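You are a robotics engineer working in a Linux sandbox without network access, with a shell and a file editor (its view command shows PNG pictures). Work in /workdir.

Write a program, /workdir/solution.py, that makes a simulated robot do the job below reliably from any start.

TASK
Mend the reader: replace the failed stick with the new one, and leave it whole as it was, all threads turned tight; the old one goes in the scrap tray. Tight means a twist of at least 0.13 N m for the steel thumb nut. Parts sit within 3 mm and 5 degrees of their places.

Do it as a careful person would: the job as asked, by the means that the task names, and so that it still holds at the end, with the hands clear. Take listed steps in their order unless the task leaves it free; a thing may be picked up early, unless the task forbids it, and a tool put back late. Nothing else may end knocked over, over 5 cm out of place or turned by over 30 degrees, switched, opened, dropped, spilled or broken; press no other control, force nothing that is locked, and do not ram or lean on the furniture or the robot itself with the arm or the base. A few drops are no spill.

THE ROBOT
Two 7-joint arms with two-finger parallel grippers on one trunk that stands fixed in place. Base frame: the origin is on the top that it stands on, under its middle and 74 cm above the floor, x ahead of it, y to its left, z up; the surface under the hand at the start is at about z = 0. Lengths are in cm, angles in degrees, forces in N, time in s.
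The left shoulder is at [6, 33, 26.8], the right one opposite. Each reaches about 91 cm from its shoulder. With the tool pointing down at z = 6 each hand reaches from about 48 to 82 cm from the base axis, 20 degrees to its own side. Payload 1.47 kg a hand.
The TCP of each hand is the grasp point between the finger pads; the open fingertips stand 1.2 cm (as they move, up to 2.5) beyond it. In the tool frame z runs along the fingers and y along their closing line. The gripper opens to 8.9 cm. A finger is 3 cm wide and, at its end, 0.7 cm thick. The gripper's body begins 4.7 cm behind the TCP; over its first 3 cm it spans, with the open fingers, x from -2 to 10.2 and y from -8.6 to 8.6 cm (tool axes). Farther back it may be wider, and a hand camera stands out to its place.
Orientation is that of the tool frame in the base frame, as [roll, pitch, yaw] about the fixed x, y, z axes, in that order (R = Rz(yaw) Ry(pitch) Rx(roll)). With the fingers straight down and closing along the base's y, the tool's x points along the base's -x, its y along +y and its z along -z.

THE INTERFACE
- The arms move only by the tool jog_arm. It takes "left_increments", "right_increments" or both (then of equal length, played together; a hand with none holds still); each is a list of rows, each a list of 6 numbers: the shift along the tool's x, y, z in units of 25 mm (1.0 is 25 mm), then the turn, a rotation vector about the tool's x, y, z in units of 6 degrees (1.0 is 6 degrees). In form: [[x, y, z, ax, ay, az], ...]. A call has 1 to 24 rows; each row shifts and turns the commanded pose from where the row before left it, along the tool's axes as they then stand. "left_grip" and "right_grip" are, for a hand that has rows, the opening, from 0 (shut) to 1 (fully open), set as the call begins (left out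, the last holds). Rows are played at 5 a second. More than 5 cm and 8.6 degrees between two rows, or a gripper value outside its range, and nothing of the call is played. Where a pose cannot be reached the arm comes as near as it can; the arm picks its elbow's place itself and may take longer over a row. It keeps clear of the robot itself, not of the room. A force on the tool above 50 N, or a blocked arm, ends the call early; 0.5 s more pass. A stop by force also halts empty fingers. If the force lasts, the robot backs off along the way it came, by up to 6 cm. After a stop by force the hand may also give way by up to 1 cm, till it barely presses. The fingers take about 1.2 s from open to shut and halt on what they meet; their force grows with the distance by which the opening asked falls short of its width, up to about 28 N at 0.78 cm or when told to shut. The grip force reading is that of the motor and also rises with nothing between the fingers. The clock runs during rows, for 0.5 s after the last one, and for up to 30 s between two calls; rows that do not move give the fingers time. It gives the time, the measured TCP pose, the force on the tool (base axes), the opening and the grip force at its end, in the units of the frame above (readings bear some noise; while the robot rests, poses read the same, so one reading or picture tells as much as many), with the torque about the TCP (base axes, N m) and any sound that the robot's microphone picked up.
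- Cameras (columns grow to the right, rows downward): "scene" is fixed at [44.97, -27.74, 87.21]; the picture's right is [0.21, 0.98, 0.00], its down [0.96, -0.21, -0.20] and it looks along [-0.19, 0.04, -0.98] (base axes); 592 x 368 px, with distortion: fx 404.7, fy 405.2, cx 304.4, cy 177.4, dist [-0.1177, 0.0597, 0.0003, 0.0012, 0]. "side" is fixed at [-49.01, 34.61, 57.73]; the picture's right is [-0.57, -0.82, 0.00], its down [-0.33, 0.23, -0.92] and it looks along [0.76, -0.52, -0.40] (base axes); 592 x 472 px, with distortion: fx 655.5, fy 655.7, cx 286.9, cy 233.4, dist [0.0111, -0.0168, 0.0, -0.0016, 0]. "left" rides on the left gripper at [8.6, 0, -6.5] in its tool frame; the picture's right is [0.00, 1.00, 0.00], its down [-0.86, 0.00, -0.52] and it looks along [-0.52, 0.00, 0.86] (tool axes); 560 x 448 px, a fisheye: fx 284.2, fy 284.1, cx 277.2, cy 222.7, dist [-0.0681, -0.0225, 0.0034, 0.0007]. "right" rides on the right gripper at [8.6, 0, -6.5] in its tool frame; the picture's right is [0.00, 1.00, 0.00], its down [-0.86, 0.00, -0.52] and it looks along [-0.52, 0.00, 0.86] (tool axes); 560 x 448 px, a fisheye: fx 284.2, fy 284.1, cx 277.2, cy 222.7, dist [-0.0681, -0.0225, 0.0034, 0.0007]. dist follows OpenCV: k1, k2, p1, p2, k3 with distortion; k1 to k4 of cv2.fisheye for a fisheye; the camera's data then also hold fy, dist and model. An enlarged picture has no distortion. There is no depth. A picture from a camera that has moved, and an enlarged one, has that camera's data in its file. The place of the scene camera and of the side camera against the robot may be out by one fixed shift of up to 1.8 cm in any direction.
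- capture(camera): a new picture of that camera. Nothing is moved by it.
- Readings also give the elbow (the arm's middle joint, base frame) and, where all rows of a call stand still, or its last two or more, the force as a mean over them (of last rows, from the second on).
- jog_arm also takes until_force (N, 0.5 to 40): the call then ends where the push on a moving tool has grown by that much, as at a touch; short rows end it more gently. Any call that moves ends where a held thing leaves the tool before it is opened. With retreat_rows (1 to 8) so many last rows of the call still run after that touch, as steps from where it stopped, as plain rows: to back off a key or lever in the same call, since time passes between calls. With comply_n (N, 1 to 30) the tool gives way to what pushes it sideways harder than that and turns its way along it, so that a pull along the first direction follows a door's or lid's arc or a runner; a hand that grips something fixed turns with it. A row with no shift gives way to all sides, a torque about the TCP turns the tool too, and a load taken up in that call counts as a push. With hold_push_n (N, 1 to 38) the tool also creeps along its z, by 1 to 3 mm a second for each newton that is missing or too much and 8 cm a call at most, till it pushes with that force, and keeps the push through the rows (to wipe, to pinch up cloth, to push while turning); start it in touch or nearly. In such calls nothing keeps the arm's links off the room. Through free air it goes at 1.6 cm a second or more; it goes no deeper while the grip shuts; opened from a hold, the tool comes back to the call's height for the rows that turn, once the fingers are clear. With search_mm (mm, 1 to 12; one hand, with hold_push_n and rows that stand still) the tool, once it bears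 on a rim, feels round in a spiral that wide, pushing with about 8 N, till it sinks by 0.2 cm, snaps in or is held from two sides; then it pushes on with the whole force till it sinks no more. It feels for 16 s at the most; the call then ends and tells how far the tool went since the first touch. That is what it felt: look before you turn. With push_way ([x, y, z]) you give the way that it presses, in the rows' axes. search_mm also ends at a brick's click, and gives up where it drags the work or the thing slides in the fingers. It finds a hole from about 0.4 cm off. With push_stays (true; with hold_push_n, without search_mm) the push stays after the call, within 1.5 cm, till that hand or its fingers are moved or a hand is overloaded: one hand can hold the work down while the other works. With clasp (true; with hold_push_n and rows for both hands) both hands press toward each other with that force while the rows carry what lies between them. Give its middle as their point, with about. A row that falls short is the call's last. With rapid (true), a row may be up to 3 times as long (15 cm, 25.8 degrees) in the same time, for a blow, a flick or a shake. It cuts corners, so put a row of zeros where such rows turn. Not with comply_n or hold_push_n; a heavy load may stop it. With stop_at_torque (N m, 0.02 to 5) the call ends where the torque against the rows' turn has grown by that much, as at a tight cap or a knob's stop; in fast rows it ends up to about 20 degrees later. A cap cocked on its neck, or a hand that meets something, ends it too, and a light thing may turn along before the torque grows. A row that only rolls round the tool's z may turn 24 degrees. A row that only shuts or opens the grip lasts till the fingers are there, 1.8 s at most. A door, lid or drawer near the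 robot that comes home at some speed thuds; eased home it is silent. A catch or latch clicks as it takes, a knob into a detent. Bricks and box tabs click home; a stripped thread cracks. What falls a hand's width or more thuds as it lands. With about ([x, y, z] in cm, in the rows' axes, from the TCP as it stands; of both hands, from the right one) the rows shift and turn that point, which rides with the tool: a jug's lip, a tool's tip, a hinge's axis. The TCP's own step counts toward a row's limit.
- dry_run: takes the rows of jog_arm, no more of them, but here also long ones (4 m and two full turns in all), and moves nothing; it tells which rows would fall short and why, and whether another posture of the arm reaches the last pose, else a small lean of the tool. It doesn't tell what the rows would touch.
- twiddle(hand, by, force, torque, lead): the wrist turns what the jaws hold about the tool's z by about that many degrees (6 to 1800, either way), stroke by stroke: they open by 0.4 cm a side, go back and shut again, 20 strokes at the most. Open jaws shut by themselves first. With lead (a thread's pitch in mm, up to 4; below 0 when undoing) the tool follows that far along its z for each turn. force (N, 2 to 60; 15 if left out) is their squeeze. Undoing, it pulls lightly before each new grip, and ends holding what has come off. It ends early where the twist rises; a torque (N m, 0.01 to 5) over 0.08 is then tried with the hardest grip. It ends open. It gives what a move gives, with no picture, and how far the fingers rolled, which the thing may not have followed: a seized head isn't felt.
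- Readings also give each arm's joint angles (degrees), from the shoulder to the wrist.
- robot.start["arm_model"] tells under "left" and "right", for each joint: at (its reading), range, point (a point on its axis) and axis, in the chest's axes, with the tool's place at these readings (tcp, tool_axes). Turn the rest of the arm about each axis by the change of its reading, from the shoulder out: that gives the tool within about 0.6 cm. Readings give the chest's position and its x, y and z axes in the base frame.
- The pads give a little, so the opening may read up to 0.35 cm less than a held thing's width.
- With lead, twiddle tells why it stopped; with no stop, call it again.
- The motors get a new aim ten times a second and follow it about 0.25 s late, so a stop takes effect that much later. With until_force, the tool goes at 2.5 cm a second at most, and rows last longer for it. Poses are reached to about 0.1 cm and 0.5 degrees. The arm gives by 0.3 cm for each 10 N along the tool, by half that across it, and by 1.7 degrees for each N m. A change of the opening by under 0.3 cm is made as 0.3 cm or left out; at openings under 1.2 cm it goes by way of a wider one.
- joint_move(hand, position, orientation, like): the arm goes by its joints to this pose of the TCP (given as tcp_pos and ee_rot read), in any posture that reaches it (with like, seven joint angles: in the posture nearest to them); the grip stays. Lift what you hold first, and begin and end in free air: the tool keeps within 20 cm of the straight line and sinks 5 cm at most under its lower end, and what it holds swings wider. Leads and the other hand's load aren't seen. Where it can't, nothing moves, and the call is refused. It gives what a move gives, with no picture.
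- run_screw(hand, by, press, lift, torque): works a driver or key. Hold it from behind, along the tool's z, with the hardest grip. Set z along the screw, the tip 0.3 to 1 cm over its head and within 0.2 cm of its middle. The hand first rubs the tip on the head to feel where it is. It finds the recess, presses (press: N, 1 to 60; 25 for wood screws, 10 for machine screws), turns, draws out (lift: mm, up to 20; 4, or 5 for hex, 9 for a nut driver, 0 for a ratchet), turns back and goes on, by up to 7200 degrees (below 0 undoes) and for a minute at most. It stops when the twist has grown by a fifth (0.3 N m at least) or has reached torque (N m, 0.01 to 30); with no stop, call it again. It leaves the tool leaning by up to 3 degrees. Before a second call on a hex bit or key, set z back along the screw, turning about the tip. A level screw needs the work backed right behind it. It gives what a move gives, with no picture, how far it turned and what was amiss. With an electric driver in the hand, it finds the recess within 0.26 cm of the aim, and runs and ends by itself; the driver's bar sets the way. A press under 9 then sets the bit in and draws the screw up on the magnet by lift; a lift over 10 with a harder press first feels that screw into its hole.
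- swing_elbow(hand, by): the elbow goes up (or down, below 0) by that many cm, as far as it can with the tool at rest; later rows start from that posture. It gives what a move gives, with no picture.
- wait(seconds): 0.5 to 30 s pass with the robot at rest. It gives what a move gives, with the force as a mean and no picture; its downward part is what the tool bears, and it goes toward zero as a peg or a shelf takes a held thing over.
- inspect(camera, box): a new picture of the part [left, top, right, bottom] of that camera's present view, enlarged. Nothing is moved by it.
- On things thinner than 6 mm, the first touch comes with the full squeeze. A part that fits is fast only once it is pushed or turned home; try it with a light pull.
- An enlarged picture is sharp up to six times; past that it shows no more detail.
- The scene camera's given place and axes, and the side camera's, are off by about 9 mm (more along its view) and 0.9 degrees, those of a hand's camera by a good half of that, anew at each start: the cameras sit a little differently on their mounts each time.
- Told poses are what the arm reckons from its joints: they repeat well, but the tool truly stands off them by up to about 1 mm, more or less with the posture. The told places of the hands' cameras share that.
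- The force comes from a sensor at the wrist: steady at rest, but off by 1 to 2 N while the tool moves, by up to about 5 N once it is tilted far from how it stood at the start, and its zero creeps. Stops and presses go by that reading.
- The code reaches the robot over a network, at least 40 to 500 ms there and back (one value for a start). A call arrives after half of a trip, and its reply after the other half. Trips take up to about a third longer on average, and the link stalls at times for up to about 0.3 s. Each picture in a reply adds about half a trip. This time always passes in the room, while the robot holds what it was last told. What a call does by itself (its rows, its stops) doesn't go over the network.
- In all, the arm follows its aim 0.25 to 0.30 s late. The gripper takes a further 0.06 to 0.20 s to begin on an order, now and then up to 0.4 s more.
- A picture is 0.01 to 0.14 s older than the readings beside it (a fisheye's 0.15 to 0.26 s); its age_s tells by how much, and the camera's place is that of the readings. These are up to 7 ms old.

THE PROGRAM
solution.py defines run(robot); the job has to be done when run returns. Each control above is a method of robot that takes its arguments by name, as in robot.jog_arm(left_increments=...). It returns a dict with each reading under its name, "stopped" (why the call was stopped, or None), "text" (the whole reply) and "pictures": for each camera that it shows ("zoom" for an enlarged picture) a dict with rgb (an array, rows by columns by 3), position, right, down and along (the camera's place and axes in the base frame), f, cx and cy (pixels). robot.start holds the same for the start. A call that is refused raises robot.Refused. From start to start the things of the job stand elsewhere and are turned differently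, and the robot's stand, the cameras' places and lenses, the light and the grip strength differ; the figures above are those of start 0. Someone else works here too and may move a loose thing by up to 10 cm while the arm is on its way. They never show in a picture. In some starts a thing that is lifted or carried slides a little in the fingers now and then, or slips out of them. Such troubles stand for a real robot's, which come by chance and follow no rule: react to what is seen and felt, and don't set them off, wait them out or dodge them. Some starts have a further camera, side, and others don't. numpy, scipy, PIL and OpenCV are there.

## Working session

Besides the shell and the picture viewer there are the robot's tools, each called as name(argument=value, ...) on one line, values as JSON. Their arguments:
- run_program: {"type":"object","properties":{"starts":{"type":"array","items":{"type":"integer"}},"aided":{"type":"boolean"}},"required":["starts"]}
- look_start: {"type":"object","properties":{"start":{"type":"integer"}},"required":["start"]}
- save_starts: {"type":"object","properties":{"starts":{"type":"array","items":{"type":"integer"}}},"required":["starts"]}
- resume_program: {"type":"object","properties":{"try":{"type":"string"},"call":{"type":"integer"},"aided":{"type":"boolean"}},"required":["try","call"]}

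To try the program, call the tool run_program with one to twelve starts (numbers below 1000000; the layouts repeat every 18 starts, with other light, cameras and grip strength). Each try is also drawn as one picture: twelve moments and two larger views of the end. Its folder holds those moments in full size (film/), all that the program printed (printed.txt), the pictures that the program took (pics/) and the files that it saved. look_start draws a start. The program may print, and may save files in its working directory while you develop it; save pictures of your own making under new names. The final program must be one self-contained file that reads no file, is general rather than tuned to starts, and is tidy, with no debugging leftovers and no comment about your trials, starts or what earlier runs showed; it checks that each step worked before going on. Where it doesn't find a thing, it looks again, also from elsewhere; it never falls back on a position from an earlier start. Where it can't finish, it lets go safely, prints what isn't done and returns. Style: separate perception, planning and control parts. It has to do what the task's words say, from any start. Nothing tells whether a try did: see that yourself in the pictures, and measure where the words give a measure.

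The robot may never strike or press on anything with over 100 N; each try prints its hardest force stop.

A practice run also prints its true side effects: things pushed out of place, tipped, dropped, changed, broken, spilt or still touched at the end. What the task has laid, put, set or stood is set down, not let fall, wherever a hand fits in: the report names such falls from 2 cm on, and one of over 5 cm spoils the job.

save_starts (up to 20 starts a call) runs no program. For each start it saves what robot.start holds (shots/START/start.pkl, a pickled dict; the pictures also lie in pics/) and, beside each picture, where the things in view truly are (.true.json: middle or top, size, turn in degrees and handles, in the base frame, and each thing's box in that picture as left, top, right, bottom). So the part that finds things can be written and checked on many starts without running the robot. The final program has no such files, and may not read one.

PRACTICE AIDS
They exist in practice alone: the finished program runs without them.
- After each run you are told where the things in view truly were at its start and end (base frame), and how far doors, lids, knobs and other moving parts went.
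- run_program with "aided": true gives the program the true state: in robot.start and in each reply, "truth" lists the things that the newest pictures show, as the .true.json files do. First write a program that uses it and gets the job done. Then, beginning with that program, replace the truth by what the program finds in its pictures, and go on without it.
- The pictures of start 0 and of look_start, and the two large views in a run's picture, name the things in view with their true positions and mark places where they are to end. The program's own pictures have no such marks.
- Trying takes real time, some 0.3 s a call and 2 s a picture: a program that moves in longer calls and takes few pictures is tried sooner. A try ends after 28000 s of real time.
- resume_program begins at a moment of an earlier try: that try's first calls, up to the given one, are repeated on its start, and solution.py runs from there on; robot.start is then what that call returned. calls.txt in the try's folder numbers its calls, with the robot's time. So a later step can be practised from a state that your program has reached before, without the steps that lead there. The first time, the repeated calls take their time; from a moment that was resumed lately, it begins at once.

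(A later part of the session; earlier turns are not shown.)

run_program(starts=[133,144,146,162,163,165,166,171,172,174,175,177], aided=true)

```text
start 133: the program ran to its end; ended at 1706 s after 845 calls; force stops 0; side effects: none; picture: runs/051_start133/film.png
truly, at the start (base frame, cm): reader base middle [36.9, -3.7, 2.0], turned -64.0 degrees; heat sink middle [36.9, -3.7, 3.1], turned -64.0 degrees; fan hood middle [36.9, -3.7, 3.8], turned -64.0 degrees; new stick middle [34.5, -24.7, 0.4], turned 27.0 degrees; steel thumb nut middle [33.4, 3.5, 3.5], turned -64.0 degrees; steel thumb nut middle [40.5, -10.8, 3.5], turned -64.0 degrees; failed stick middle [37.1, -3.9, 1.8], turned 26.0 degrees; scrap tray top [15.9, -14.6, 0.4], turned 4.0 degrees; side panel middle [43.5, 26.7, 5.8], turned -90.0 degrees; side panel middle [47.1, 26.7, 5.8], turned -90.0 degrees; red thumb nut middle [33.5, 18.2, 0.6], turned -90.0 degrees; side panel holder middle [45.0, 26.7, 0.8], turned -90.0 degrees; red thumb nut middle [33.5, 23.7, 0.6], turned -90.0 degrees; backup cell middle [24.5, 19.2, 2.5], turned -90.0 degrees; red thumb nut middle [33.5, 29.2, 0.6], turned -90.0 degrees; case fan middle [25.5, 25.7, 2.9], turned -90.0 degrees
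truly, at the end (base frame, cm): reader base middle [36.8, -3.8, 2.0], turned -64.0 degrees; heat sink middle [36.7, -3.8, 3.1], turned -64.0 degrees; fan hood middle [36.8, -3.8, 3.8], turned -64.0 degrees; new stick middle [37.0, -4.1, 1.8], turned 26.0 degrees; retaining plug middle [35.0, 0.0, 1.8], turned 87.0 degrees; steel thumb nut middle [33.3, 3.4, 3.5], turned -129.0 degrees; steel thumb nut middle [40.4, -10.9, 3.5], turned 54.0 degrees; failed stick middle [15.8, -14.6, 0.8], turned 94.0 degrees; scrap tray top [15.9, -14.6, 0.4], turned 4.0 degrees
== 0 [0 0s] find the reader, the new stick and the tray
== 1 [52 113s] take the first nut off
== 2 [178 357s] take the second nut off
== 3 [302 587s] take the hood off
== 4 [317 620s] take the heat sink off
== 5 [332 653s] look into the reader
== 6 [335 656s] pull the plug
== 7 [371 743s] put the plug aside
== 8 [383 773s] draw the old stick from its socket
== 9 [432 868s] put the old stick in the tray
== 10 [455 922s] lay the new stick in
== 11 [475 958s] push the new stick home
== 12 [521 1055s] push the plug in
== 13 [552 1116s] put the heat sink on
== 14 [575 1156s] put the hood on
== 15 [597 1213s] put the first nut on
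== 16 [615 1243s] tighten the first nut
== 17 [719 1456s] put the second nut on
== 18 [738 1493s] tighten the second nut
== 19 [840 1690s] check the work
[845 1706s] The reader is mended.
END calls 845 sim 1706 real 2283 cpu 69

start 144: the program ran to its end; ended at 1645 s after 888 calls; force stops 0; side effects: none; picture: runs/051_start144/film.png
truly, at the start (base frame, cm): reader base middle [30.0, -15.5, 2.0], turned -44.0 degrees; heat sink middle [30.0, -15.5, 3.1], turned -44.0 degrees; fan hood middle [30.0, -15.5, 3.8], turned -44.0 degrees; new stick middle [17.3, -32.2, 0.4], turned 3.0 degrees; steel thumb nut middle [24.2, -10.0, 3.5], turned -44.0 degrees; steel thumb nut middle [35.8, -21.0, 3.5], turned -44.0 degrees; failed stick middle [30.2, -15.8, 1.8], turned 46.0 degrees; scrap tray top [31.2, -35.6, 0.4], turned 91.0 degrees; scrap tray middle [31.2, -35.6, 1.1], turned 91.0 degrees; reader leaflet middle [58.5, -18.2, 13.3], turned -76.0 degrees; red thumb nut middle [33.5, 8.2, 0.6], turned -90.0 degrees; side panel middle [43.5, 16.7, 5.8], turned -90.0 degrees; side panel middle [47.1, 16.7, 5.8], turned -90.0 degrees; backup cell middle [24.5, 9.2, 2.5], turned -90.0 degrees; red thumb nut middle [33.5, 13.7, 0.6], turned -90.0 degrees; case fan middle [25.5, 15.7, 2.9], turned -90.0 degrees
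truly, at the end (base frame, cm): reader base middle [29.8, -15.5, 2.0], turned -43.0 degrees; heat sink middle [29.7, -15.5, 3.1], turned -43.0 degrees; fan hood middle [29.7, -15.5, 3.8], turned -43.0 degrees; new stick middle [30.0, -15.7, 1.8], turned 47.0 degrees; steel thumb nut middle [23.9, -10.0, 3.5], turned 52.0 degrees; steel thumb nut middle [35.6, -20.9, 3.5], turned -131.0 degrees; failed stick middle [31.4, -35.6, 0.8], turned -179.0 degrees; scrap tray top [31.2, -35.6, 0.4], turned 91.0 degrees
== 0 [0 0s] find the reader, the new stick and the tray
== 1 [62 125s] take the first nut off
== 2 [194 352s] take the second nut off
== 3 [318 555s] take the hood off
== 4 [333 582s] take the heat sink off
== 5 [352 623s] look into the reader
== 6 [356 630s] pull the plug
== 7 [395 717s] put the plug aside
== 8 [404 729s] draw the old stick from its socket
== 9 [453 815s] put the old stick in the tray
== 10 [472 847s] lay the new stick in
[472 847s] Trouble: no hand reaches there; trying another way.
[472 847s] Trouble: no hand reaches there; trying another way.
== 11 [524 980s] push the new stick home
== 12 [571 1071s] push the plug in
== 13 [598 1113s] put the heat sink on
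== 14 [621 1170s] put the hood on
== 15 [638 1195s] put the first nut on
== 16 [656 1224s] tighten the first nut
== 17 [760 1406s] put the second nut on
== 18 [779 1440s] tighten the second nut
== 19 [883 1631s] check the work
[888 1645s] The reader is mended.
END calls 888 sim 1645 real 2235 cpu 88

start 146: the program ran to its end; ended at 1467 s after 827 calls; force stops 0; side effects: none; picture: runs/051_start146/film.png
truly, at the start (base frame, cm): reader base middle [29.4, -1.4, 2.0], turned -131.0 degrees; heat sink middle [29.4, -1.4, 3.1], turned -131.0 degrees; fan hood middle [29.4, -1.4, 3.8], turned -131.0 degrees; new stick middle [13.7, -14.3, 0.4], turned 26.0 degrees; steel thumb nut middle [34.6, 4.6, 3.5], turned -131.0 degrees; steel thumb nut middle [24.2, -7.5, 3.5], turned -131.0 degrees; scrap tray top [30.0, -23.3, 0.4], turned -90.0 degrees; side panel middle [38.5, 26.7, 5.8], turned -90.0 degrees; side panel middle [42.1, 26.7, 5.8], turned -90.0 degrees; scrap tray middle [30.0, -23.3, 1.1], turned -90.0 degrees; reader leaflet middle [59.4, -4.2, 13.3], turned -83.0 degrees; red thumb nut middle [28.5, 18.2, 0.6], turned -90.0 degrees; side panel holder middle [40.0, 26.7, 0.8], turned -90.0 degrees; red thumb nut middle [28.5, 23.7, 0.6], turned -90.0 degrees; backup cell middle [19.5, 19.2, 2.5], turned -90.0 degrees; case fan middle [20.5, 25.7, 2.9], turned -90.0 degrees
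truly, at the end (base frame, cm): reader base middle [29.4, -1.5, 2.0], turned -131.0 degrees; heat sink middle [29.4, -1.5, 3.1], turned -131.0 degrees; fan hood middle [29.4, -1.4, 3.8], turned -131.0 degrees; new stick middle [29.2, -1.7, 1.8], turned -41.0 degrees; steel thumb nut middle [34.7, 4.5, 3.5], turned 107.0 degrees; steel thumb nut middle [24.1, -7.5, 3.5], turned -97.0 degrees; failed stick middle [30.2, -23.6, 0.8], turned 0.0 degrees; scrap tray top [30.0, -23.3, 0.4], turned -90.0 degrees
== 0 [0 0s] find the reader, the new stick and the tray
== 1 [52 106s] take the first nut off
== 2 [178 321s] take the second nut off
== 3 [302 524s] take the hood off
== 4 [318 554s] take the heat sink off
== 5 [333 582s] look into the reader
== 6 [336 586s] pull the plug
== 7 [376 680s] put the plug aside
== 8 [385 694s] draw the old stick from its socket
== 9 [428 763s] put the old stick in the tray
== 10 [450 791s] lay the new stick in
== 11 [467 818s] push the new stick home
== 12 [514 907s] push the plug in
== 13 [543 952s] put the heat sink on
== 14 [560 981s] put the hood on
== 15 [577 1012s] put the first nut on
== 16 [595 1038s] tighten the first nut
== 17 [699 1226s] put the second nut on
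== 18 [718 1258s] tighten the second nut
== 19 [822 1453s] check the work
[827 1467s] The reader is mended.
END calls 827 sim 1467 real 2011 cpu 67

start 162: the program ran to its end; ended at 1742 s after 924 calls; force stops 0; side effects: none; picture: runs/051_start162/film.png
truly, at the start (base frame, cm): reader base middle [30.0, -15.5, 2.0], turned -44.0 degrees; heat sink middle [30.0, -15.5, 3.1], turned -44.0 degrees; fan hood middle [30.0, -15.5, 3.8], turned -44.0 degrees; new stick middle [17.2, -32.2, 0.4], turned 3.0 degrees; retaining plug middle [26.9, -12.6, 1.8], turned -44.0 degrees; steel thumb nut middle [24.2, -10.0, 3.5], turned -44.0 degrees; steel thumb nut middle [35.8, -21.1, 3.5], turned -44.0 degrees; failed stick middle [30.2, -15.8, 1.8], turned 46.0 degrees; scrap tray top [31.2, -35.6, 0.4], turned 91.0 degrees; reader leaflet middle [58.5, -18.2, 13.3], turned -76.0 degrees; side panel middle [47.1, 16.7, 5.8], turned -90.0 degrees; side panel middle [43.5, 16.7, 5.8], turned -90.0 degrees; red thumb nut middle [33.5, 8.2, 0.6], turned -90.0 degrees; scrap tray middle [31.2, -35.6, 1.1], turned 91.0 degrees; side panel holder middle [45.0, 16.7, 0.8], turned -90.0 degrees; red thumb nut middle [33.5, 13.7, 0.6], turned -90.0 degrees
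truly, at the end (base frame, cm): reader base middle [29.7, -15.4, 2.0], turned -44.0 degrees; heat sink middle [29.7, -15.4, 3.1], turned -44.0 degrees; fan hood middle [29.7, -15.4, 3.8], turned -43.0 degrees; new stick middle [30.0, -15.6, 1.8], turned 46.0 degrees; retaining plug middle [26.7, -12.5, 1.8], turned 38.0 degrees; steel thumb nut middle [23.9, -9.9, 3.5], turned -130.0 degrees; steel thumb nut middle [35.5, -20.9, 3.5], turned -130.0 degrees; failed stick middle [31.2, -35.7, 0.8], turned -179.0 degrees; scrap tray top [31.2, -35.7, 0.4], turned 91.0 degrees
== 0 [0 0s] find the reader, the new stick and the tray
== 1 [62 126s] take the first nut off
== 2 [200 374s] take the second nut off
== 3 [324 581s] take the hood off
== 4 [340 613s] take the heat sink off
[352 636s] Trouble: the heat sink slipped out of the fingers; looking for it.
== 5 [388 713s] look into the reader
== 6 [391 716s] pull the plug
== 7 [424 784s] put the plug aside
== 8 [437 806s] draw the old stick from its socket
== 9 [490 911s] put the old stick in the tray
== 10 [509 945s] lay the new stick in
[509 945s] Trouble: no hand reaches there; trying another way.
[509 945s] Trouble: no hand reaches there; trying another way.
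== 11 [547 1032s] push the new stick home
== 12 [593 1121s] push the plug in
== 13 [623 1168s] put the heat sink on
== 14 [645 1220s] put the hood on
== 15 [674 1284s] put the first nut on
== 16 [692 1316s] tighten the first nut
== 17 [793 1500s] put the second nut on
== 18 [816 1542s] tighten the second nut
== 19 [919 1725s] check the work
[924 1742s] The reader is mended.
END calls 924 sim 1742 real 2358 cpu 104

start 163: the program ran to its end; ended at 1662 s after 841 calls; force stops 0; side effects: none; picture: runs/051_start163/film.png
truly, at the start (base frame, cm): reader base middle [32.9, -3.1, 2.0], turned -117.0 degrees; heat sink middle [32.9, -3.1, 3.1], turned -117.0 degrees; fan hood middle [32.9, -3.1, 3.8], turned -117.0 degrees; new stick middle [20.9, -22.6, 0.4], turned -9.0 degrees; steel thumb nut middle [36.5, 4.0, 3.5], turned -117.0 degrees; steel thumb nut middle [29.2, -10.2, 3.5], turned -117.0 degrees; scrap tray top [30.0, -23.3, 0.4], turned -90.0 degrees; scrap tray middle [30.0, -23.3, 1.1], turned -90.0 degrees; side panel middle [38.5, 26.7, 5.8], turned -90.0 degrees; side panel middle [42.1, 26.7, 5.8], turned -90.0 degrees; red thumb nut middle [28.5, 18.2, 0.6], turned -90.0 degrees; reader leaflet middle [61.6, -15.6, 13.3], turned -91.0 degrees; side panel holder middle [40.0, 26.7, 0.8], turned -90.0 degrees; red thumb nut middle [28.5, 23.7, 0.6], turned -90.0 degrees; backup cell middle [19.5, 19.2, 2.5], turned -90.0 degrees; case fan middle [20.5, 25.7, 2.9], turned -90.0 degrees
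truly, at the end (base frame, cm): reader base middle [32.9, -3.3, 2.0], turned -116.0 degrees; heat sink middle [32.9, -3.3, 3.1], turned -116.0 degrees; fan hood middle [32.9, -3.3, 3.8], turned -116.0 degrees; new stick middle [32.7, -3.6, 1.8], turned -26.0 degrees; retaining plug middle [34.8, 0.4, 1.8], turned 157.0 degrees; steel thumb nut middle [36.4, 3.9, 3.5], turned 5.0 degrees; steel thumb nut middle [29.3, -10.5, 3.5], turned -28.0 degrees; failed stick middle [30.1, -23.0, 0.8], turned 0.0 degrees; scrap tray top [30.0, -23.3, 0.4], turned -90.0 degrees
== 0 [0 0s] find the reader, the new stick and the tray
== 1 [52 113s] take the first nut off
== 2 [178 353s] take the second nut off
== 3 [302 579s] take the hood off
== 4 [318 613s] take the heat sink off
== 5 [333 643s] look into the reader
== 6 [336 647s] pull the plug
== 7 [373 732s] put the plug aside
== 8 [383 752s] draw the old stick from its socket
== 9 [431 849s] put the old stick in the tray
== 10 [449 882s] lay the new stick in
== 11 [466 913s] push the new stick home
== 12 [515 1012s] push the plug in
== 13 [543 1064s] put the heat sink on
== 14 [560 1095s] put the hood on
== 15 [582 1132s] put the first nut on
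== 16 [610 1196s] tighten the first nut
== 17 [714 1405s] put the second nut on
== 18 [734 1449s] tighten the second nut
== 19 [836 1646s] check the work
[841 1662s] The reader is mended.
END calls 841 sim 1662 real 2253 cpu 67

start 165: the program ran to its end; ended at 1564 s after 847 calls; force stops 0; side effects: none; picture: runs/051_start165/film.png
truly, at the start (base frame, cm): reader base middle [25.8, 5.0, 2.0], turned -93.0 degrees; heat sink middle [25.8, 5.0, 3.1], turned -93.0 degrees; fan hood middle [25.8, 5.0, 3.8], turned -93.0 degrees; new stick middle [22.4, -21.6, 0.4], turned 33.0 degrees; steel thumb nut middle [26.2, 13.0, 3.5], turned -93.0 degrees; steel thumb nut middle [25.4, -2.9, 3.5], turned -93.0 degrees; scrap tray top [10.8, -18.5, 0.4], turned -55.0 degrees; side panel middle [38.5, 26.7, 5.8], turned -90.0 degrees; side panel middle [42.1, 26.7, 5.8], turned -90.0 degrees; red thumb nut middle [28.5, 18.2, 0.6], turned -90.0 degrees; red thumb nut middle [28.5, 23.7, 0.6], turned -90.0 degrees; side panel holder middle [40.0, 26.7, 0.8], turned -90.0 degrees; backup cell middle [19.5, 19.2, 2.5], turned -90.0 degrees; case fan middle [20.5, 25.7, 2.9], turned -90.0 degrees; dust filter middle [20.5, 29.1, 4.0], turned -90.0 degrees; red thumb nut middle [28.5, 29.2, 0.6], turned -90.0 degrees
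truly, at the end (base frame, cm): reader base middle [25.8, 5.1, 2.0], turned -91.0 degrees; heat sink middle [25.9, 5.1, 3.1], turned -91.0 degrees; fan hood middle [25.8, 5.1, 3.8], turned -91.0 degrees; new stick middle [25.8, 4.8, 1.8], turned -1.0 degrees; retaining plug middle [25.9, 9.3, 1.8], turned -24.0 degrees; steel thumb nut middle [26.0, 13.1, 3.5], turned -31.0 degrees; steel thumb nut middle [25.6, -2.9, 3.5], turned -151.0 degrees; failed stick middle [10.8, -18.6, 0.8], turned -146.0 degrees; scrap tray top [10.8, -18.5, 0.4], turned -55.0 degrees
== 0 [0 0s] find the reader, the new stick and the tray
== 1 [52 108s] take the first nut off
== 2 [178 330s] take the second nut off
== 3 [302 544s] take the hood off
== 4 [318 575s] take the heat sink off
== 5 [334 606s] look into the reader
== 6 [337 609s] pull the plug
== 7 [378 706s] put the plug aside
== 8 [390 734s] draw the old stick from its socket
== 9 [436 822s] put the old stick in the tray
== 10 [455 856s] lay the new stick in
== 11 [486 905s] push the new stick home
== 12 [534 996s] push the plug in
== 13 [561 1041s] put the heat sink on
== 14 [578 1070s] put the hood on
== 15 [596 1103s] put the first nut on
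== 16 [621 1147s] tighten the first nut
== 17 [723 1336s] put the second nut on
== 18 [741 1365s] tighten the second nut
== 19 [842 1548s] check the work
[847 1564s] The reader is mended.
END calls 847 sim 1564 real 2157 cpu 74

start 166: the program ran to its end; ended at 1547 s after 862 calls; force stops 0; side effects: none; picture: runs/051_start166/film.png
truly, at the start (base frame, cm): reader base middle [30.1, 5.2, 2.0], turned -92.0 degrees; heat sink middle [30.1, 5.2, 3.1], turned -92.0 degrees; fan hood middle [30.1, 5.2, 3.8], turned -92.0 degrees; new stick middle [12.5, -11.9, 0.4], turned -13.0 degrees; steel thumb nut middle [30.3, 13.2, 3.5], turned -92.0 degrees; steel thumb nut middle [29.8, -2.8, 3.5], turned -92.0 degrees; scrap tray top [30.2, -12.1, 0.4], turned 2.0 degrees; side panel middle [42.1, 26.7, 5.8], turned -90.0 degrees; side panel middle [38.5, 26.7, 5.8], turned -90.0 degrees; side panel holder middle [40.0, 26.7, 0.8], turned -90.0 degrees; reader leaflet middle [56.2, -15.0, 13.3], turned -85.0 degrees; scrap tray middle [30.2, -12.1, 1.1], turned 2.0 degrees; red thumb nut middle [28.5, 23.7, 0.6], turned -90.0 degrees; red thumb nut middle [28.5, 29.2, 0.6], turned -90.0 degrees; red thumb nut middle [28.5, 18.2, 0.6], turned -90.0 degrees; red thumb nut middle [28.5, 34.7, 0.6], turned -90.0 degrees
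truly, at the end (base frame, cm): reader base middle [30.2, 5.3, 2.0], turned -93.0 degrees; heat sink middle [30.2, 5.2, 3.1], turned -93.0 degrees; fan hood middle [30.3, 5.2, 3.8], turned -93.0 degrees; new stick middle [30.2, 5.0, 1.8], turned -3.0 degrees; steel thumb nut middle [30.6, 13.3, 3.5], turned 92.0 degrees; steel thumb nut middle [29.8, -2.7, 3.5], turned -5.0 degrees; failed stick middle [30.4, -12.1, 0.8], turned -88.0 degrees; scrap tray top [30.2, -12.1, 0.4], turned 2.0 degrees
== 0 [0 0s] find the reader, the new stick and the tray
== 1 [72 150s] take the first nut off
== 2 [198 360s] take the second nut off
== 3 [322 564s] take the hood off
== 4 [337 594s] take the heat sink off
== 5 [353 624s] look into the reader
== 6 [356 627s] pull the plug
== 7 [397 723s] put the plug aside
== 8 [409 750s] draw the old stick from its socket
== 9 [456 835s] put the old stick in the tray
== 10 [474 863s] lay the new stick in
== 11 [492 893s] push the new stick home
== 12 [539 983s] push the plug in
== 13 [569 1034s] put the heat sink on
== 14 [586 1063s] put the hood on
== 15 [607 1102s] put the first nut on
== 16 [630 1138s] tighten the first nut
== 17 [732 1317s] put the second nut on
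== 18 [755 1353s] tighten the second nut
== 19 [857 1534s] check the work
[862 1547s] The reader is mended.
END calls 862 sim 1547 real 2151 cpu 78

start 171: the program ran to its end; ended at 1705 s after 852 calls; force stops 0; side effects: none; picture: runs/051_start171/film.png
truly, at the start (base frame, cm): reader base middle [22.1, -12.9, 2.0], turned -52.0 degrees; heat sink middle [22.1, -12.9, 3.1], turned -52.0 degrees; fan hood middle [22.1, -12.9, 3.8], turned -52.0 degrees; new stick middle [10.5, -22.9, 0.4], turned -8.0 degrees; steel thumb nut middle [17.1, -6.6, 3.5], turned -52.0 degrees; steel thumb nut middle [27.0, -19.2, 3.5], turned -52.0 degrees; scrap tray top [25.0, -33.3, 0.4], turned -90.0 degrees; side panel middle [37.1, 16.7, 5.8], turned -90.0 degrees; reader leaflet middle [47.3, -21.8, 13.3], turned -78.0 degrees; side panel middle [33.5, 16.7, 5.8], turned -90.0 degrees; red thumb nut middle [23.5, 8.2, 0.6], turned -90.0 degrees; side panel holder middle [35.0, 16.7, 0.8], turned -90.0 degrees; red thumb nut middle [23.5, 13.7, 0.6], turned -90.0 degrees; backup cell middle [14.5, 9.2, 2.5], turned -90.0 degrees; red thumb nut middle [23.5, 19.2, 0.6], turned -90.0 degrees; case fan middle [15.5, 15.7, 2.9], turned -90.0 degrees
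truly, at the end (base frame, cm): reader base middle [22.0, -12.8, 2.0], turned -52.0 degrees; heat sink middle [22.1, -12.8, 3.1], turned -52.0 degrees; fan hood middle [22.0, -12.8, 3.8], turned -52.0 degrees; new stick middle [22.2, -13.0, 1.8], turned 38.0 degrees; steel thumb nut middle [17.1, -6.5, 3.5], turned 52.0 degrees; steel thumb nut middle [27.0, -19.1, 3.5], turned 46.0 degrees; failed stick middle [25.0, -33.0, 0.8], turned 0.0 degrees; scrap tray top [25.0, -33.3, 0.4], turned -90.0 degrees
== 0 [0 0s] find the reader, the new stick and the tray
== 1 [52 116s] take the first nut off
== 2 [178 364s] take the second nut off
== 3 [302 593s] take the hood off
== 4 [317 624s] take the heat sink off
== 5 [333 655s] look into the reader
== 6 [336 659s] pull the plug
== 7 [375 756s] put the plug aside
== 8 [384 773s] draw the old stick from its socket
== 9 [429 866s] put the old stick in the tray
== 10 [450 913s] lay the new stick in
== 11 [473 968s] push the new stick home
== 12 [519 1070s] push the plug in
== 13 [548 1125s] put the heat sink on
== 14 [565 1156s] put the hood on
== 15 [596 1201s] put the first nut on
== 16 [618 1237s] tighten the first nut
== 17 [723 1440s] put the second nut on
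== 18 [744 1474s] tighten the second nut
== 19 [847 1688s] check the work
[852 1704s] The reader is mended.
END calls 852 sim 1704 real 2389 cpu 70

start 172: the program ran to its end; ended at 1609 s after 850 calls; force stops 0; side effects: none; picture: runs/051_start172/film.png
truly, at the start (base frame, cm): reader base middle [21.5, 2.7, 2.0], turned -88.0 degrees; heat sink middle [21.5, 2.7, 3.1], turned -88.0 degrees; fan hood middle [21.5, 2.7, 3.8], turned -88.0 degrees; new stick middle [27.9, -12.6, 0.4], turned 3.0 degrees; steel thumb nut middle [21.2, 10.7, 3.5], turned -88.0 degrees; steel thumb nut middle [21.7, -5.3, 3.5], turned -88.0 degrees; scrap tray top [35.0, -23.3, 0.4], turned -90.0 degrees; side panel middle [43.5, 26.7, 5.8], turned -90.0 degrees; side panel middle [47.1, 26.7, 5.8], turned -90.0 degrees; red thumb nut middle [33.5, 18.2, 0.6], turned -90.0 degrees; scrap tray middle [35.0, -23.3, 1.1], turned -90.0 degrees; reader leaflet middle [61.2, -15.5, 13.3], turned -86.0 degrees; backup cell middle [24.5, 19.2, 2.5], turned -90.0 degrees; red thumb nut middle [33.5, 23.7, 0.6], turned -90.0 degrees; case fan middle [25.5, 25.7, 2.9], turned -90.0 degrees; dust filter middle [25.5, 29.1, 4.0], turned -90.0 degrees
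truly, at the end (base frame, cm): reader base middle [21.4, 2.5, 2.0], turned -88.0 degrees; heat sink middle [21.4, 2.6, 3.1], turned -88.0 degrees; fan hood middle [21.4, 2.6, 3.8], turned -89.0 degrees; new stick middle [21.4, 2.2, 1.8], turned 2.0 degrees; steel thumb nut middle [21.2, 10.5, 3.5], turned -85.0 degrees; steel thumb nut middle [21.7, -5.4, 3.5], turned 28.0 degrees; failed stick middle [35.0, -23.0, 0.8], turned 0.0 degrees; scrap tray top [35.0, -23.3, 0.4], turned -90.0 degrees
== 0 [0 0s] find the reader, the new stick and the tray
== 1 [52 110s] take the first nut off
== 2 [179 340s] take the second nut off
== 3 [303 554s] take the hood off
== 4 [325 600s] take the heat sink off
== 5 [341 630s] look into the reader
== 6 [344 634s] pull the plug
== 7 [378 708s] put the plug aside
== 8 [392 735s] draw the old stick from its socket
== 9 [439 826s] put the old stick in the tray
== 10 [458 857s] lay the new stick in
== 11 [475 885s] push the new stick home
== 12 [523 982s] push the plug in
== 13 [550 1029s] put the heat sink on
== 14 [567 1058s] put the hood on
== 15 [597 1134s] put the first nut on
== 16 [620 1173s] tighten the first nut
== 17 [724 1376s] put the second nut on
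== 18 [742 1406s] tighten the second nut
== 19 [845 1594s] check the work
[850 1609s] The reader is mended.
END calls 850 sim 1609 real 2179 cpu 69

start 174: the program ran to its end; ended at 1570 s after 844 calls; force stops 0; side effects: none; picture: runs/051_start174/film.png
truly, at the start (base frame, cm): reader base middle [32.8, -4.5, 2.0], turned -50.0 degrees; heat sink middle [32.8, -4.5, 3.1], turned -50.0 degrees; fan hood middle [32.8, -4.5, 3.8], turned -50.0 degrees; new stick middle [18.9, -10.0, 0.4], turned 26.0 degrees; steel thumb nut middle [27.7, 1.7, 3.5], turned -50.0 degrees; steel thumb nut middle [38.0, -10.6, 3.5], turned -50.0 degrees; scrap tray top [35.0, -23.3, 0.4], turned -90.0 degrees; side panel middle [43.5, 26.7, 5.8], turned -90.0 degrees; side panel middle [47.1, 26.7, 5.8], turned -90.0 degrees; red thumb nut middle [33.5, 18.2, 0.6], turned -90.0 degrees; side panel holder middle [45.0, 26.7, 0.8], turned -90.0 degrees; red thumb nut middle [33.5, 23.7, 0.6], turned -90.0 degrees; reader leaflet middle [57.7, -14.8, 13.3], turned -96.0 degrees; scrap tray middle [35.0, -23.3, 1.1], turned -90.0 degrees; backup cell middle [24.5, 19.2, 2.5], turned -90.0 degrees; red thumb nut middle [33.5, 29.2, 0.6], turned -90.0 degrees
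truly, at the end (base frame, cm): reader base middle [32.8, -4.5, 2.0], turned -50.0 degrees; heat sink middle [32.8, -4.5, 3.1], turned -50.0 degrees; fan hood middle [32.7, -4.4, 3.8], turned -50.0 degrees; new stick middle [33.0, -4.8, 1.8], turned 40.0 degrees; steel thumb nut middle [27.7, 1.6, 3.5], turned -107.0 degrees; steel thumb nut middle [37.9, -10.6, 3.5], turned 14.0 degrees; failed stick middle [35.0, -23.5, 0.8], turned 0.0 degrees; scrap tray top [35.0, -23.3, 0.4], turned -90.0 degrees
== 0 [0 0s] find the reader, the new stick and the tray
== 1 [62 129s] take the first nut off
== 2 [188 353s] take the second nut off
== 3 [313 570s] take the hood off
== 4 [328 601s] take the heat sink off
== 5 [343 631s] look into the reader
== 6 [347 639s] pull the plug
== 7 [384 716s] put the plug aside
== 8 [393 730s] draw the old stick from its socket
== 9 [440 815s] put the old stick in the tray
== 10 [458 844s] lay the new stick in
== 11 [475 872s] push the new stick home
== 12 [517 950s] push the plug in
== 13 [549 1010s] put the heat sink on
== 14 [571 1059s] put the hood on
== 15 [588 1091s] put the first nut on
== 16 [611 1130s] tighten the first nut
== 17 [715 1328s] put the second nut on
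== 18 [735 1363s] tighten the second nut
== 19 [839 1556s] check the work
[844 1570s] The reader is mended.
END calls 844 sim 1570 real 2181 cpu 70

start 175: the program ran to its end; ended at 1576 s after 859 calls; force stops 0; side effects: none; picture: runs/051_start175/film.png
truly, at the start (base frame, cm): reader base middle [25.6, -4.8, 2.0], turned -78.0 degrees; heat sink middle [25.6, -4.8, 3.1], turned -78.0 degrees; fan hood middle [25.6, -4.8, 3.8], turned -78.0 degrees; new stick middle [15.1, -23.6, 0.4], turned 29.0 degrees; steel thumb nut middle [24.0, 3.0, 3.5], turned -78.0 degrees; steel thumb nut middle [27.2, -12.6, 3.5], turned -78.0 degrees; scrap tray top [32.2, -21.7, 0.4], turned 10.0 degrees; side panel middle [38.5, 16.7, 5.8], turned -90.0 degrees; side panel middle [42.1, 16.7, 5.8], turned -90.0 degrees; reader leaflet middle [56.1, -21.5, 13.3], turned -88.0 degrees; side panel holder middle [40.0, 16.7, 0.8], turned -90.0 degrees; red thumb nut middle [28.5, 8.2, 0.6], turned -90.0 degrees; scrap tray middle [32.2, -21.7, 1.1], turned 10.0 degrees; red thumb nut middle [28.5, 13.7, 0.6], turned -90.0 degrees; red thumb nut middle [28.5, 19.2, 0.6], turned -90.0 degrees; backup cell middle [19.5, 9.2, 2.5], turned -90.0 degrees
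truly, at the end (base frame, cm): reader base middle [25.6, -4.7, 2.0], turned -79.0 degrees; heat sink middle [25.7, -4.8, 3.1], turned -79.0 degrees; fan hood middle [25.7, -4.8, 3.8], turned -79.0 degrees; new stick middle [25.7, -5.0, 1.8], turned 11.0 degrees; retaining plug middle [24.9, -0.6, 1.8], turned 122.0 degrees; steel thumb nut middle [24.2, 3.2, 3.5], turned 71.0 degrees; steel thumb nut middle [27.1, -12.6, 3.5], turned 39.0 degrees; failed stick middle [32.3, -21.7, 0.8], turned 100.0 degrees; scrap tray top [32.2, -21.7, 0.4], turned 10.0 degrees
== 0 [0 0s] find the reader, the new stick and the tray
== 1 [62 136s] take the first nut off
== 2 [188 358s] take the second nut off
== 3 [312 568s] take the hood off
== 4 [328 598s] take the heat sink off
== 5 [344 626s] look into the reader
== 6 [347 629s] pull the plug
== 7 [383 721s] put the plug aside
== 8 [392 735s] draw the old stick from its socket
== 9 [444 824s] put the old stick in the tray
== 10 [465 865s] lay the new stick in
== 11 [491 915s] push the new stick home
== 12 [537 1007s] push the plug in
== 13 [567 1059s] put the heat sink on
== 14 [584 1086s] put the hood on
== 15 [606 1124s] put the first nut on
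== 16 [628 1161s] tighten the first nut
== 17 [730 1342s] put the second nut on
== 18 [752 1378s] tighten the second nut
== 19 [854 1560s] check the work
[859 1576s] The reader is mended.
END calls 859 sim 1576 real 2224 cpu 75

start 177: the program ran to its end; ended at 1652 s after 784 calls; force stops 0; side effects: none; picture: runs/051_start177/film.png
truly, at the start (base frame, cm): reader base middle [25.6, -34.8, 2.0], turned -134.0 degrees; heat sink middle [25.6, -34.8, 3.1], turned -134.0 degrees; fan hood middle [25.6, -34.8, 3.8], turned -134.0 degrees; new stick middle [33.8, -61.1, 0.4], turned 8.0 degrees; steel thumb nut middle [31.1, -29.0, 3.5], turned -134.0 degrees; steel thumb nut middle [20.1, -40.6, 3.5], turned -134.0 degrees; scrap tray top [17.9, -53.9, 0.4], turned 96.0 degrees; side panel middle [47.1, -8.3, 5.8], turned -90.0 degrees; side panel middle [43.5, -8.3, 5.8], turned -90.0 degrees; side panel holder middle [45.0, -8.3, 0.8], turned -90.0 degrees; red thumb nut middle [33.5, -5.8, 0.6], turned -90.0 degrees; red thumb nut middle [33.5, -11.3, 0.6], turned -90.0 degrees; red thumb nut middle [33.5, -0.3, 0.6], turned -90.0 degrees; red thumb nut middle [33.5, -16.8, 0.6], turned -90.0 degrees; dust filter middle [25.5, -5.9, 4.0], turned -90.0 degrees; controller card middle [25.5, 0.9, 4.3], turned -90.0 degrees
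truly, at the end (base frame, cm): reader base middle [25.5, -35.0, 2.0], turned -133.0 degrees; heat sink middle [25.4, -35.0, 3.1], turned -134.0 degrees; fan hood middle [25.6, -34.9, 3.8], turned -133.0 degrees; new stick middle [25.2, -35.2, 1.8], turned -43.0 degrees; steel thumb nut middle [33.9, -25.1, 0.6], turned -50.0 degrees; steel thumb nut middle [20.3, -41.1, 4.1], turned 120.0 degrees; failed stick middle [18.1, -54.6, 0.8], turned -175.0 degrees; scrap tray top [17.9, -53.9, 0.4], turned 96.0 degrees
't reach there; trying another way.
[774 1608s] Trouble: the right hand doesn't reach there; trying another way.
[774 1608s] Trouble: the right hand doesn't reach there; trying another way.
[774 1608s] Trouble: the right hand doesn't reach there; trying another way.
[774 1608s] Trouble: the first nut does not go into its place; beginning the step again.
== 15 [776 1617s] put the first nut on
[776 1617s] Trouble: the right hand doesn't reach there; trying another way.
[776 1617s] Trouble: the right hand doesn't reach there; trying another way.
[776 1617s] Trouble: the right hand doesn't reach there; trying another way.
[776 1617s] Trouble: the right hand doesn't reach there; trying another way.
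[776 1617s] Trouble: the right hand doesn't reach there; trying another way.
[776 1617s] Trouble: the right hand doesn't reach there; trying another way.
[776 1617s] Trouble: the right hand doesn't reach there; trying another way.
[776 1617s] Trouble: the right hand doesn't reach there; trying another way.
[776 1617s] Trouble: the right hand doesn't reach there; trying another way.
[776 1617s] Trouble: the right hand doesn't reach there; trying another way.
[776 1617s] Trouble: the right hand doesn't reach there; trying another way.
[776 1617s] Trouble: the right hand doesn't reach there; trying another way.
[776 1617s] Could not put the first nut on: the first nut does not go into its place.
[777 1624s] Trouble: the right hand doesn't reach there; trying another way.
[777 1624s] Trouble: the right hand doesn't reach there; trying another way.
[777 1624s] Trouble: the right hand doesn't reach there; trying another way.
[777 1624s] Trouble: the right hand doesn't reach there; trying another way.
[777 1624s] Trouble: the right hand doesn't reach there; trying another way.
[777 1624s] Trouble: the right hand doesn't reach there; trying another way.
[777 1624s] Trouble: the right hand doesn't reach there; trying another way.
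[777 1624s] Trouble: the right hand doesn't reach there; trying another way.
[777 1624s] Trouble: the right hand doesn't reach there; trying another way.
[777 1624s] Trouble: the right hand doesn't reach there; trying another way.
[777 1624s] Trouble: the right hand doesn't reach there; trying another way.
[777 1624s] Trouble: the right hand doesn't reach there; trying another way.
[784 1652s] Not done: put the first nut on; tighten the first nut; put the second nut on; tighten the second nut; check the work.
END calls 784 sim 1652 real 2093 cpu 151
```

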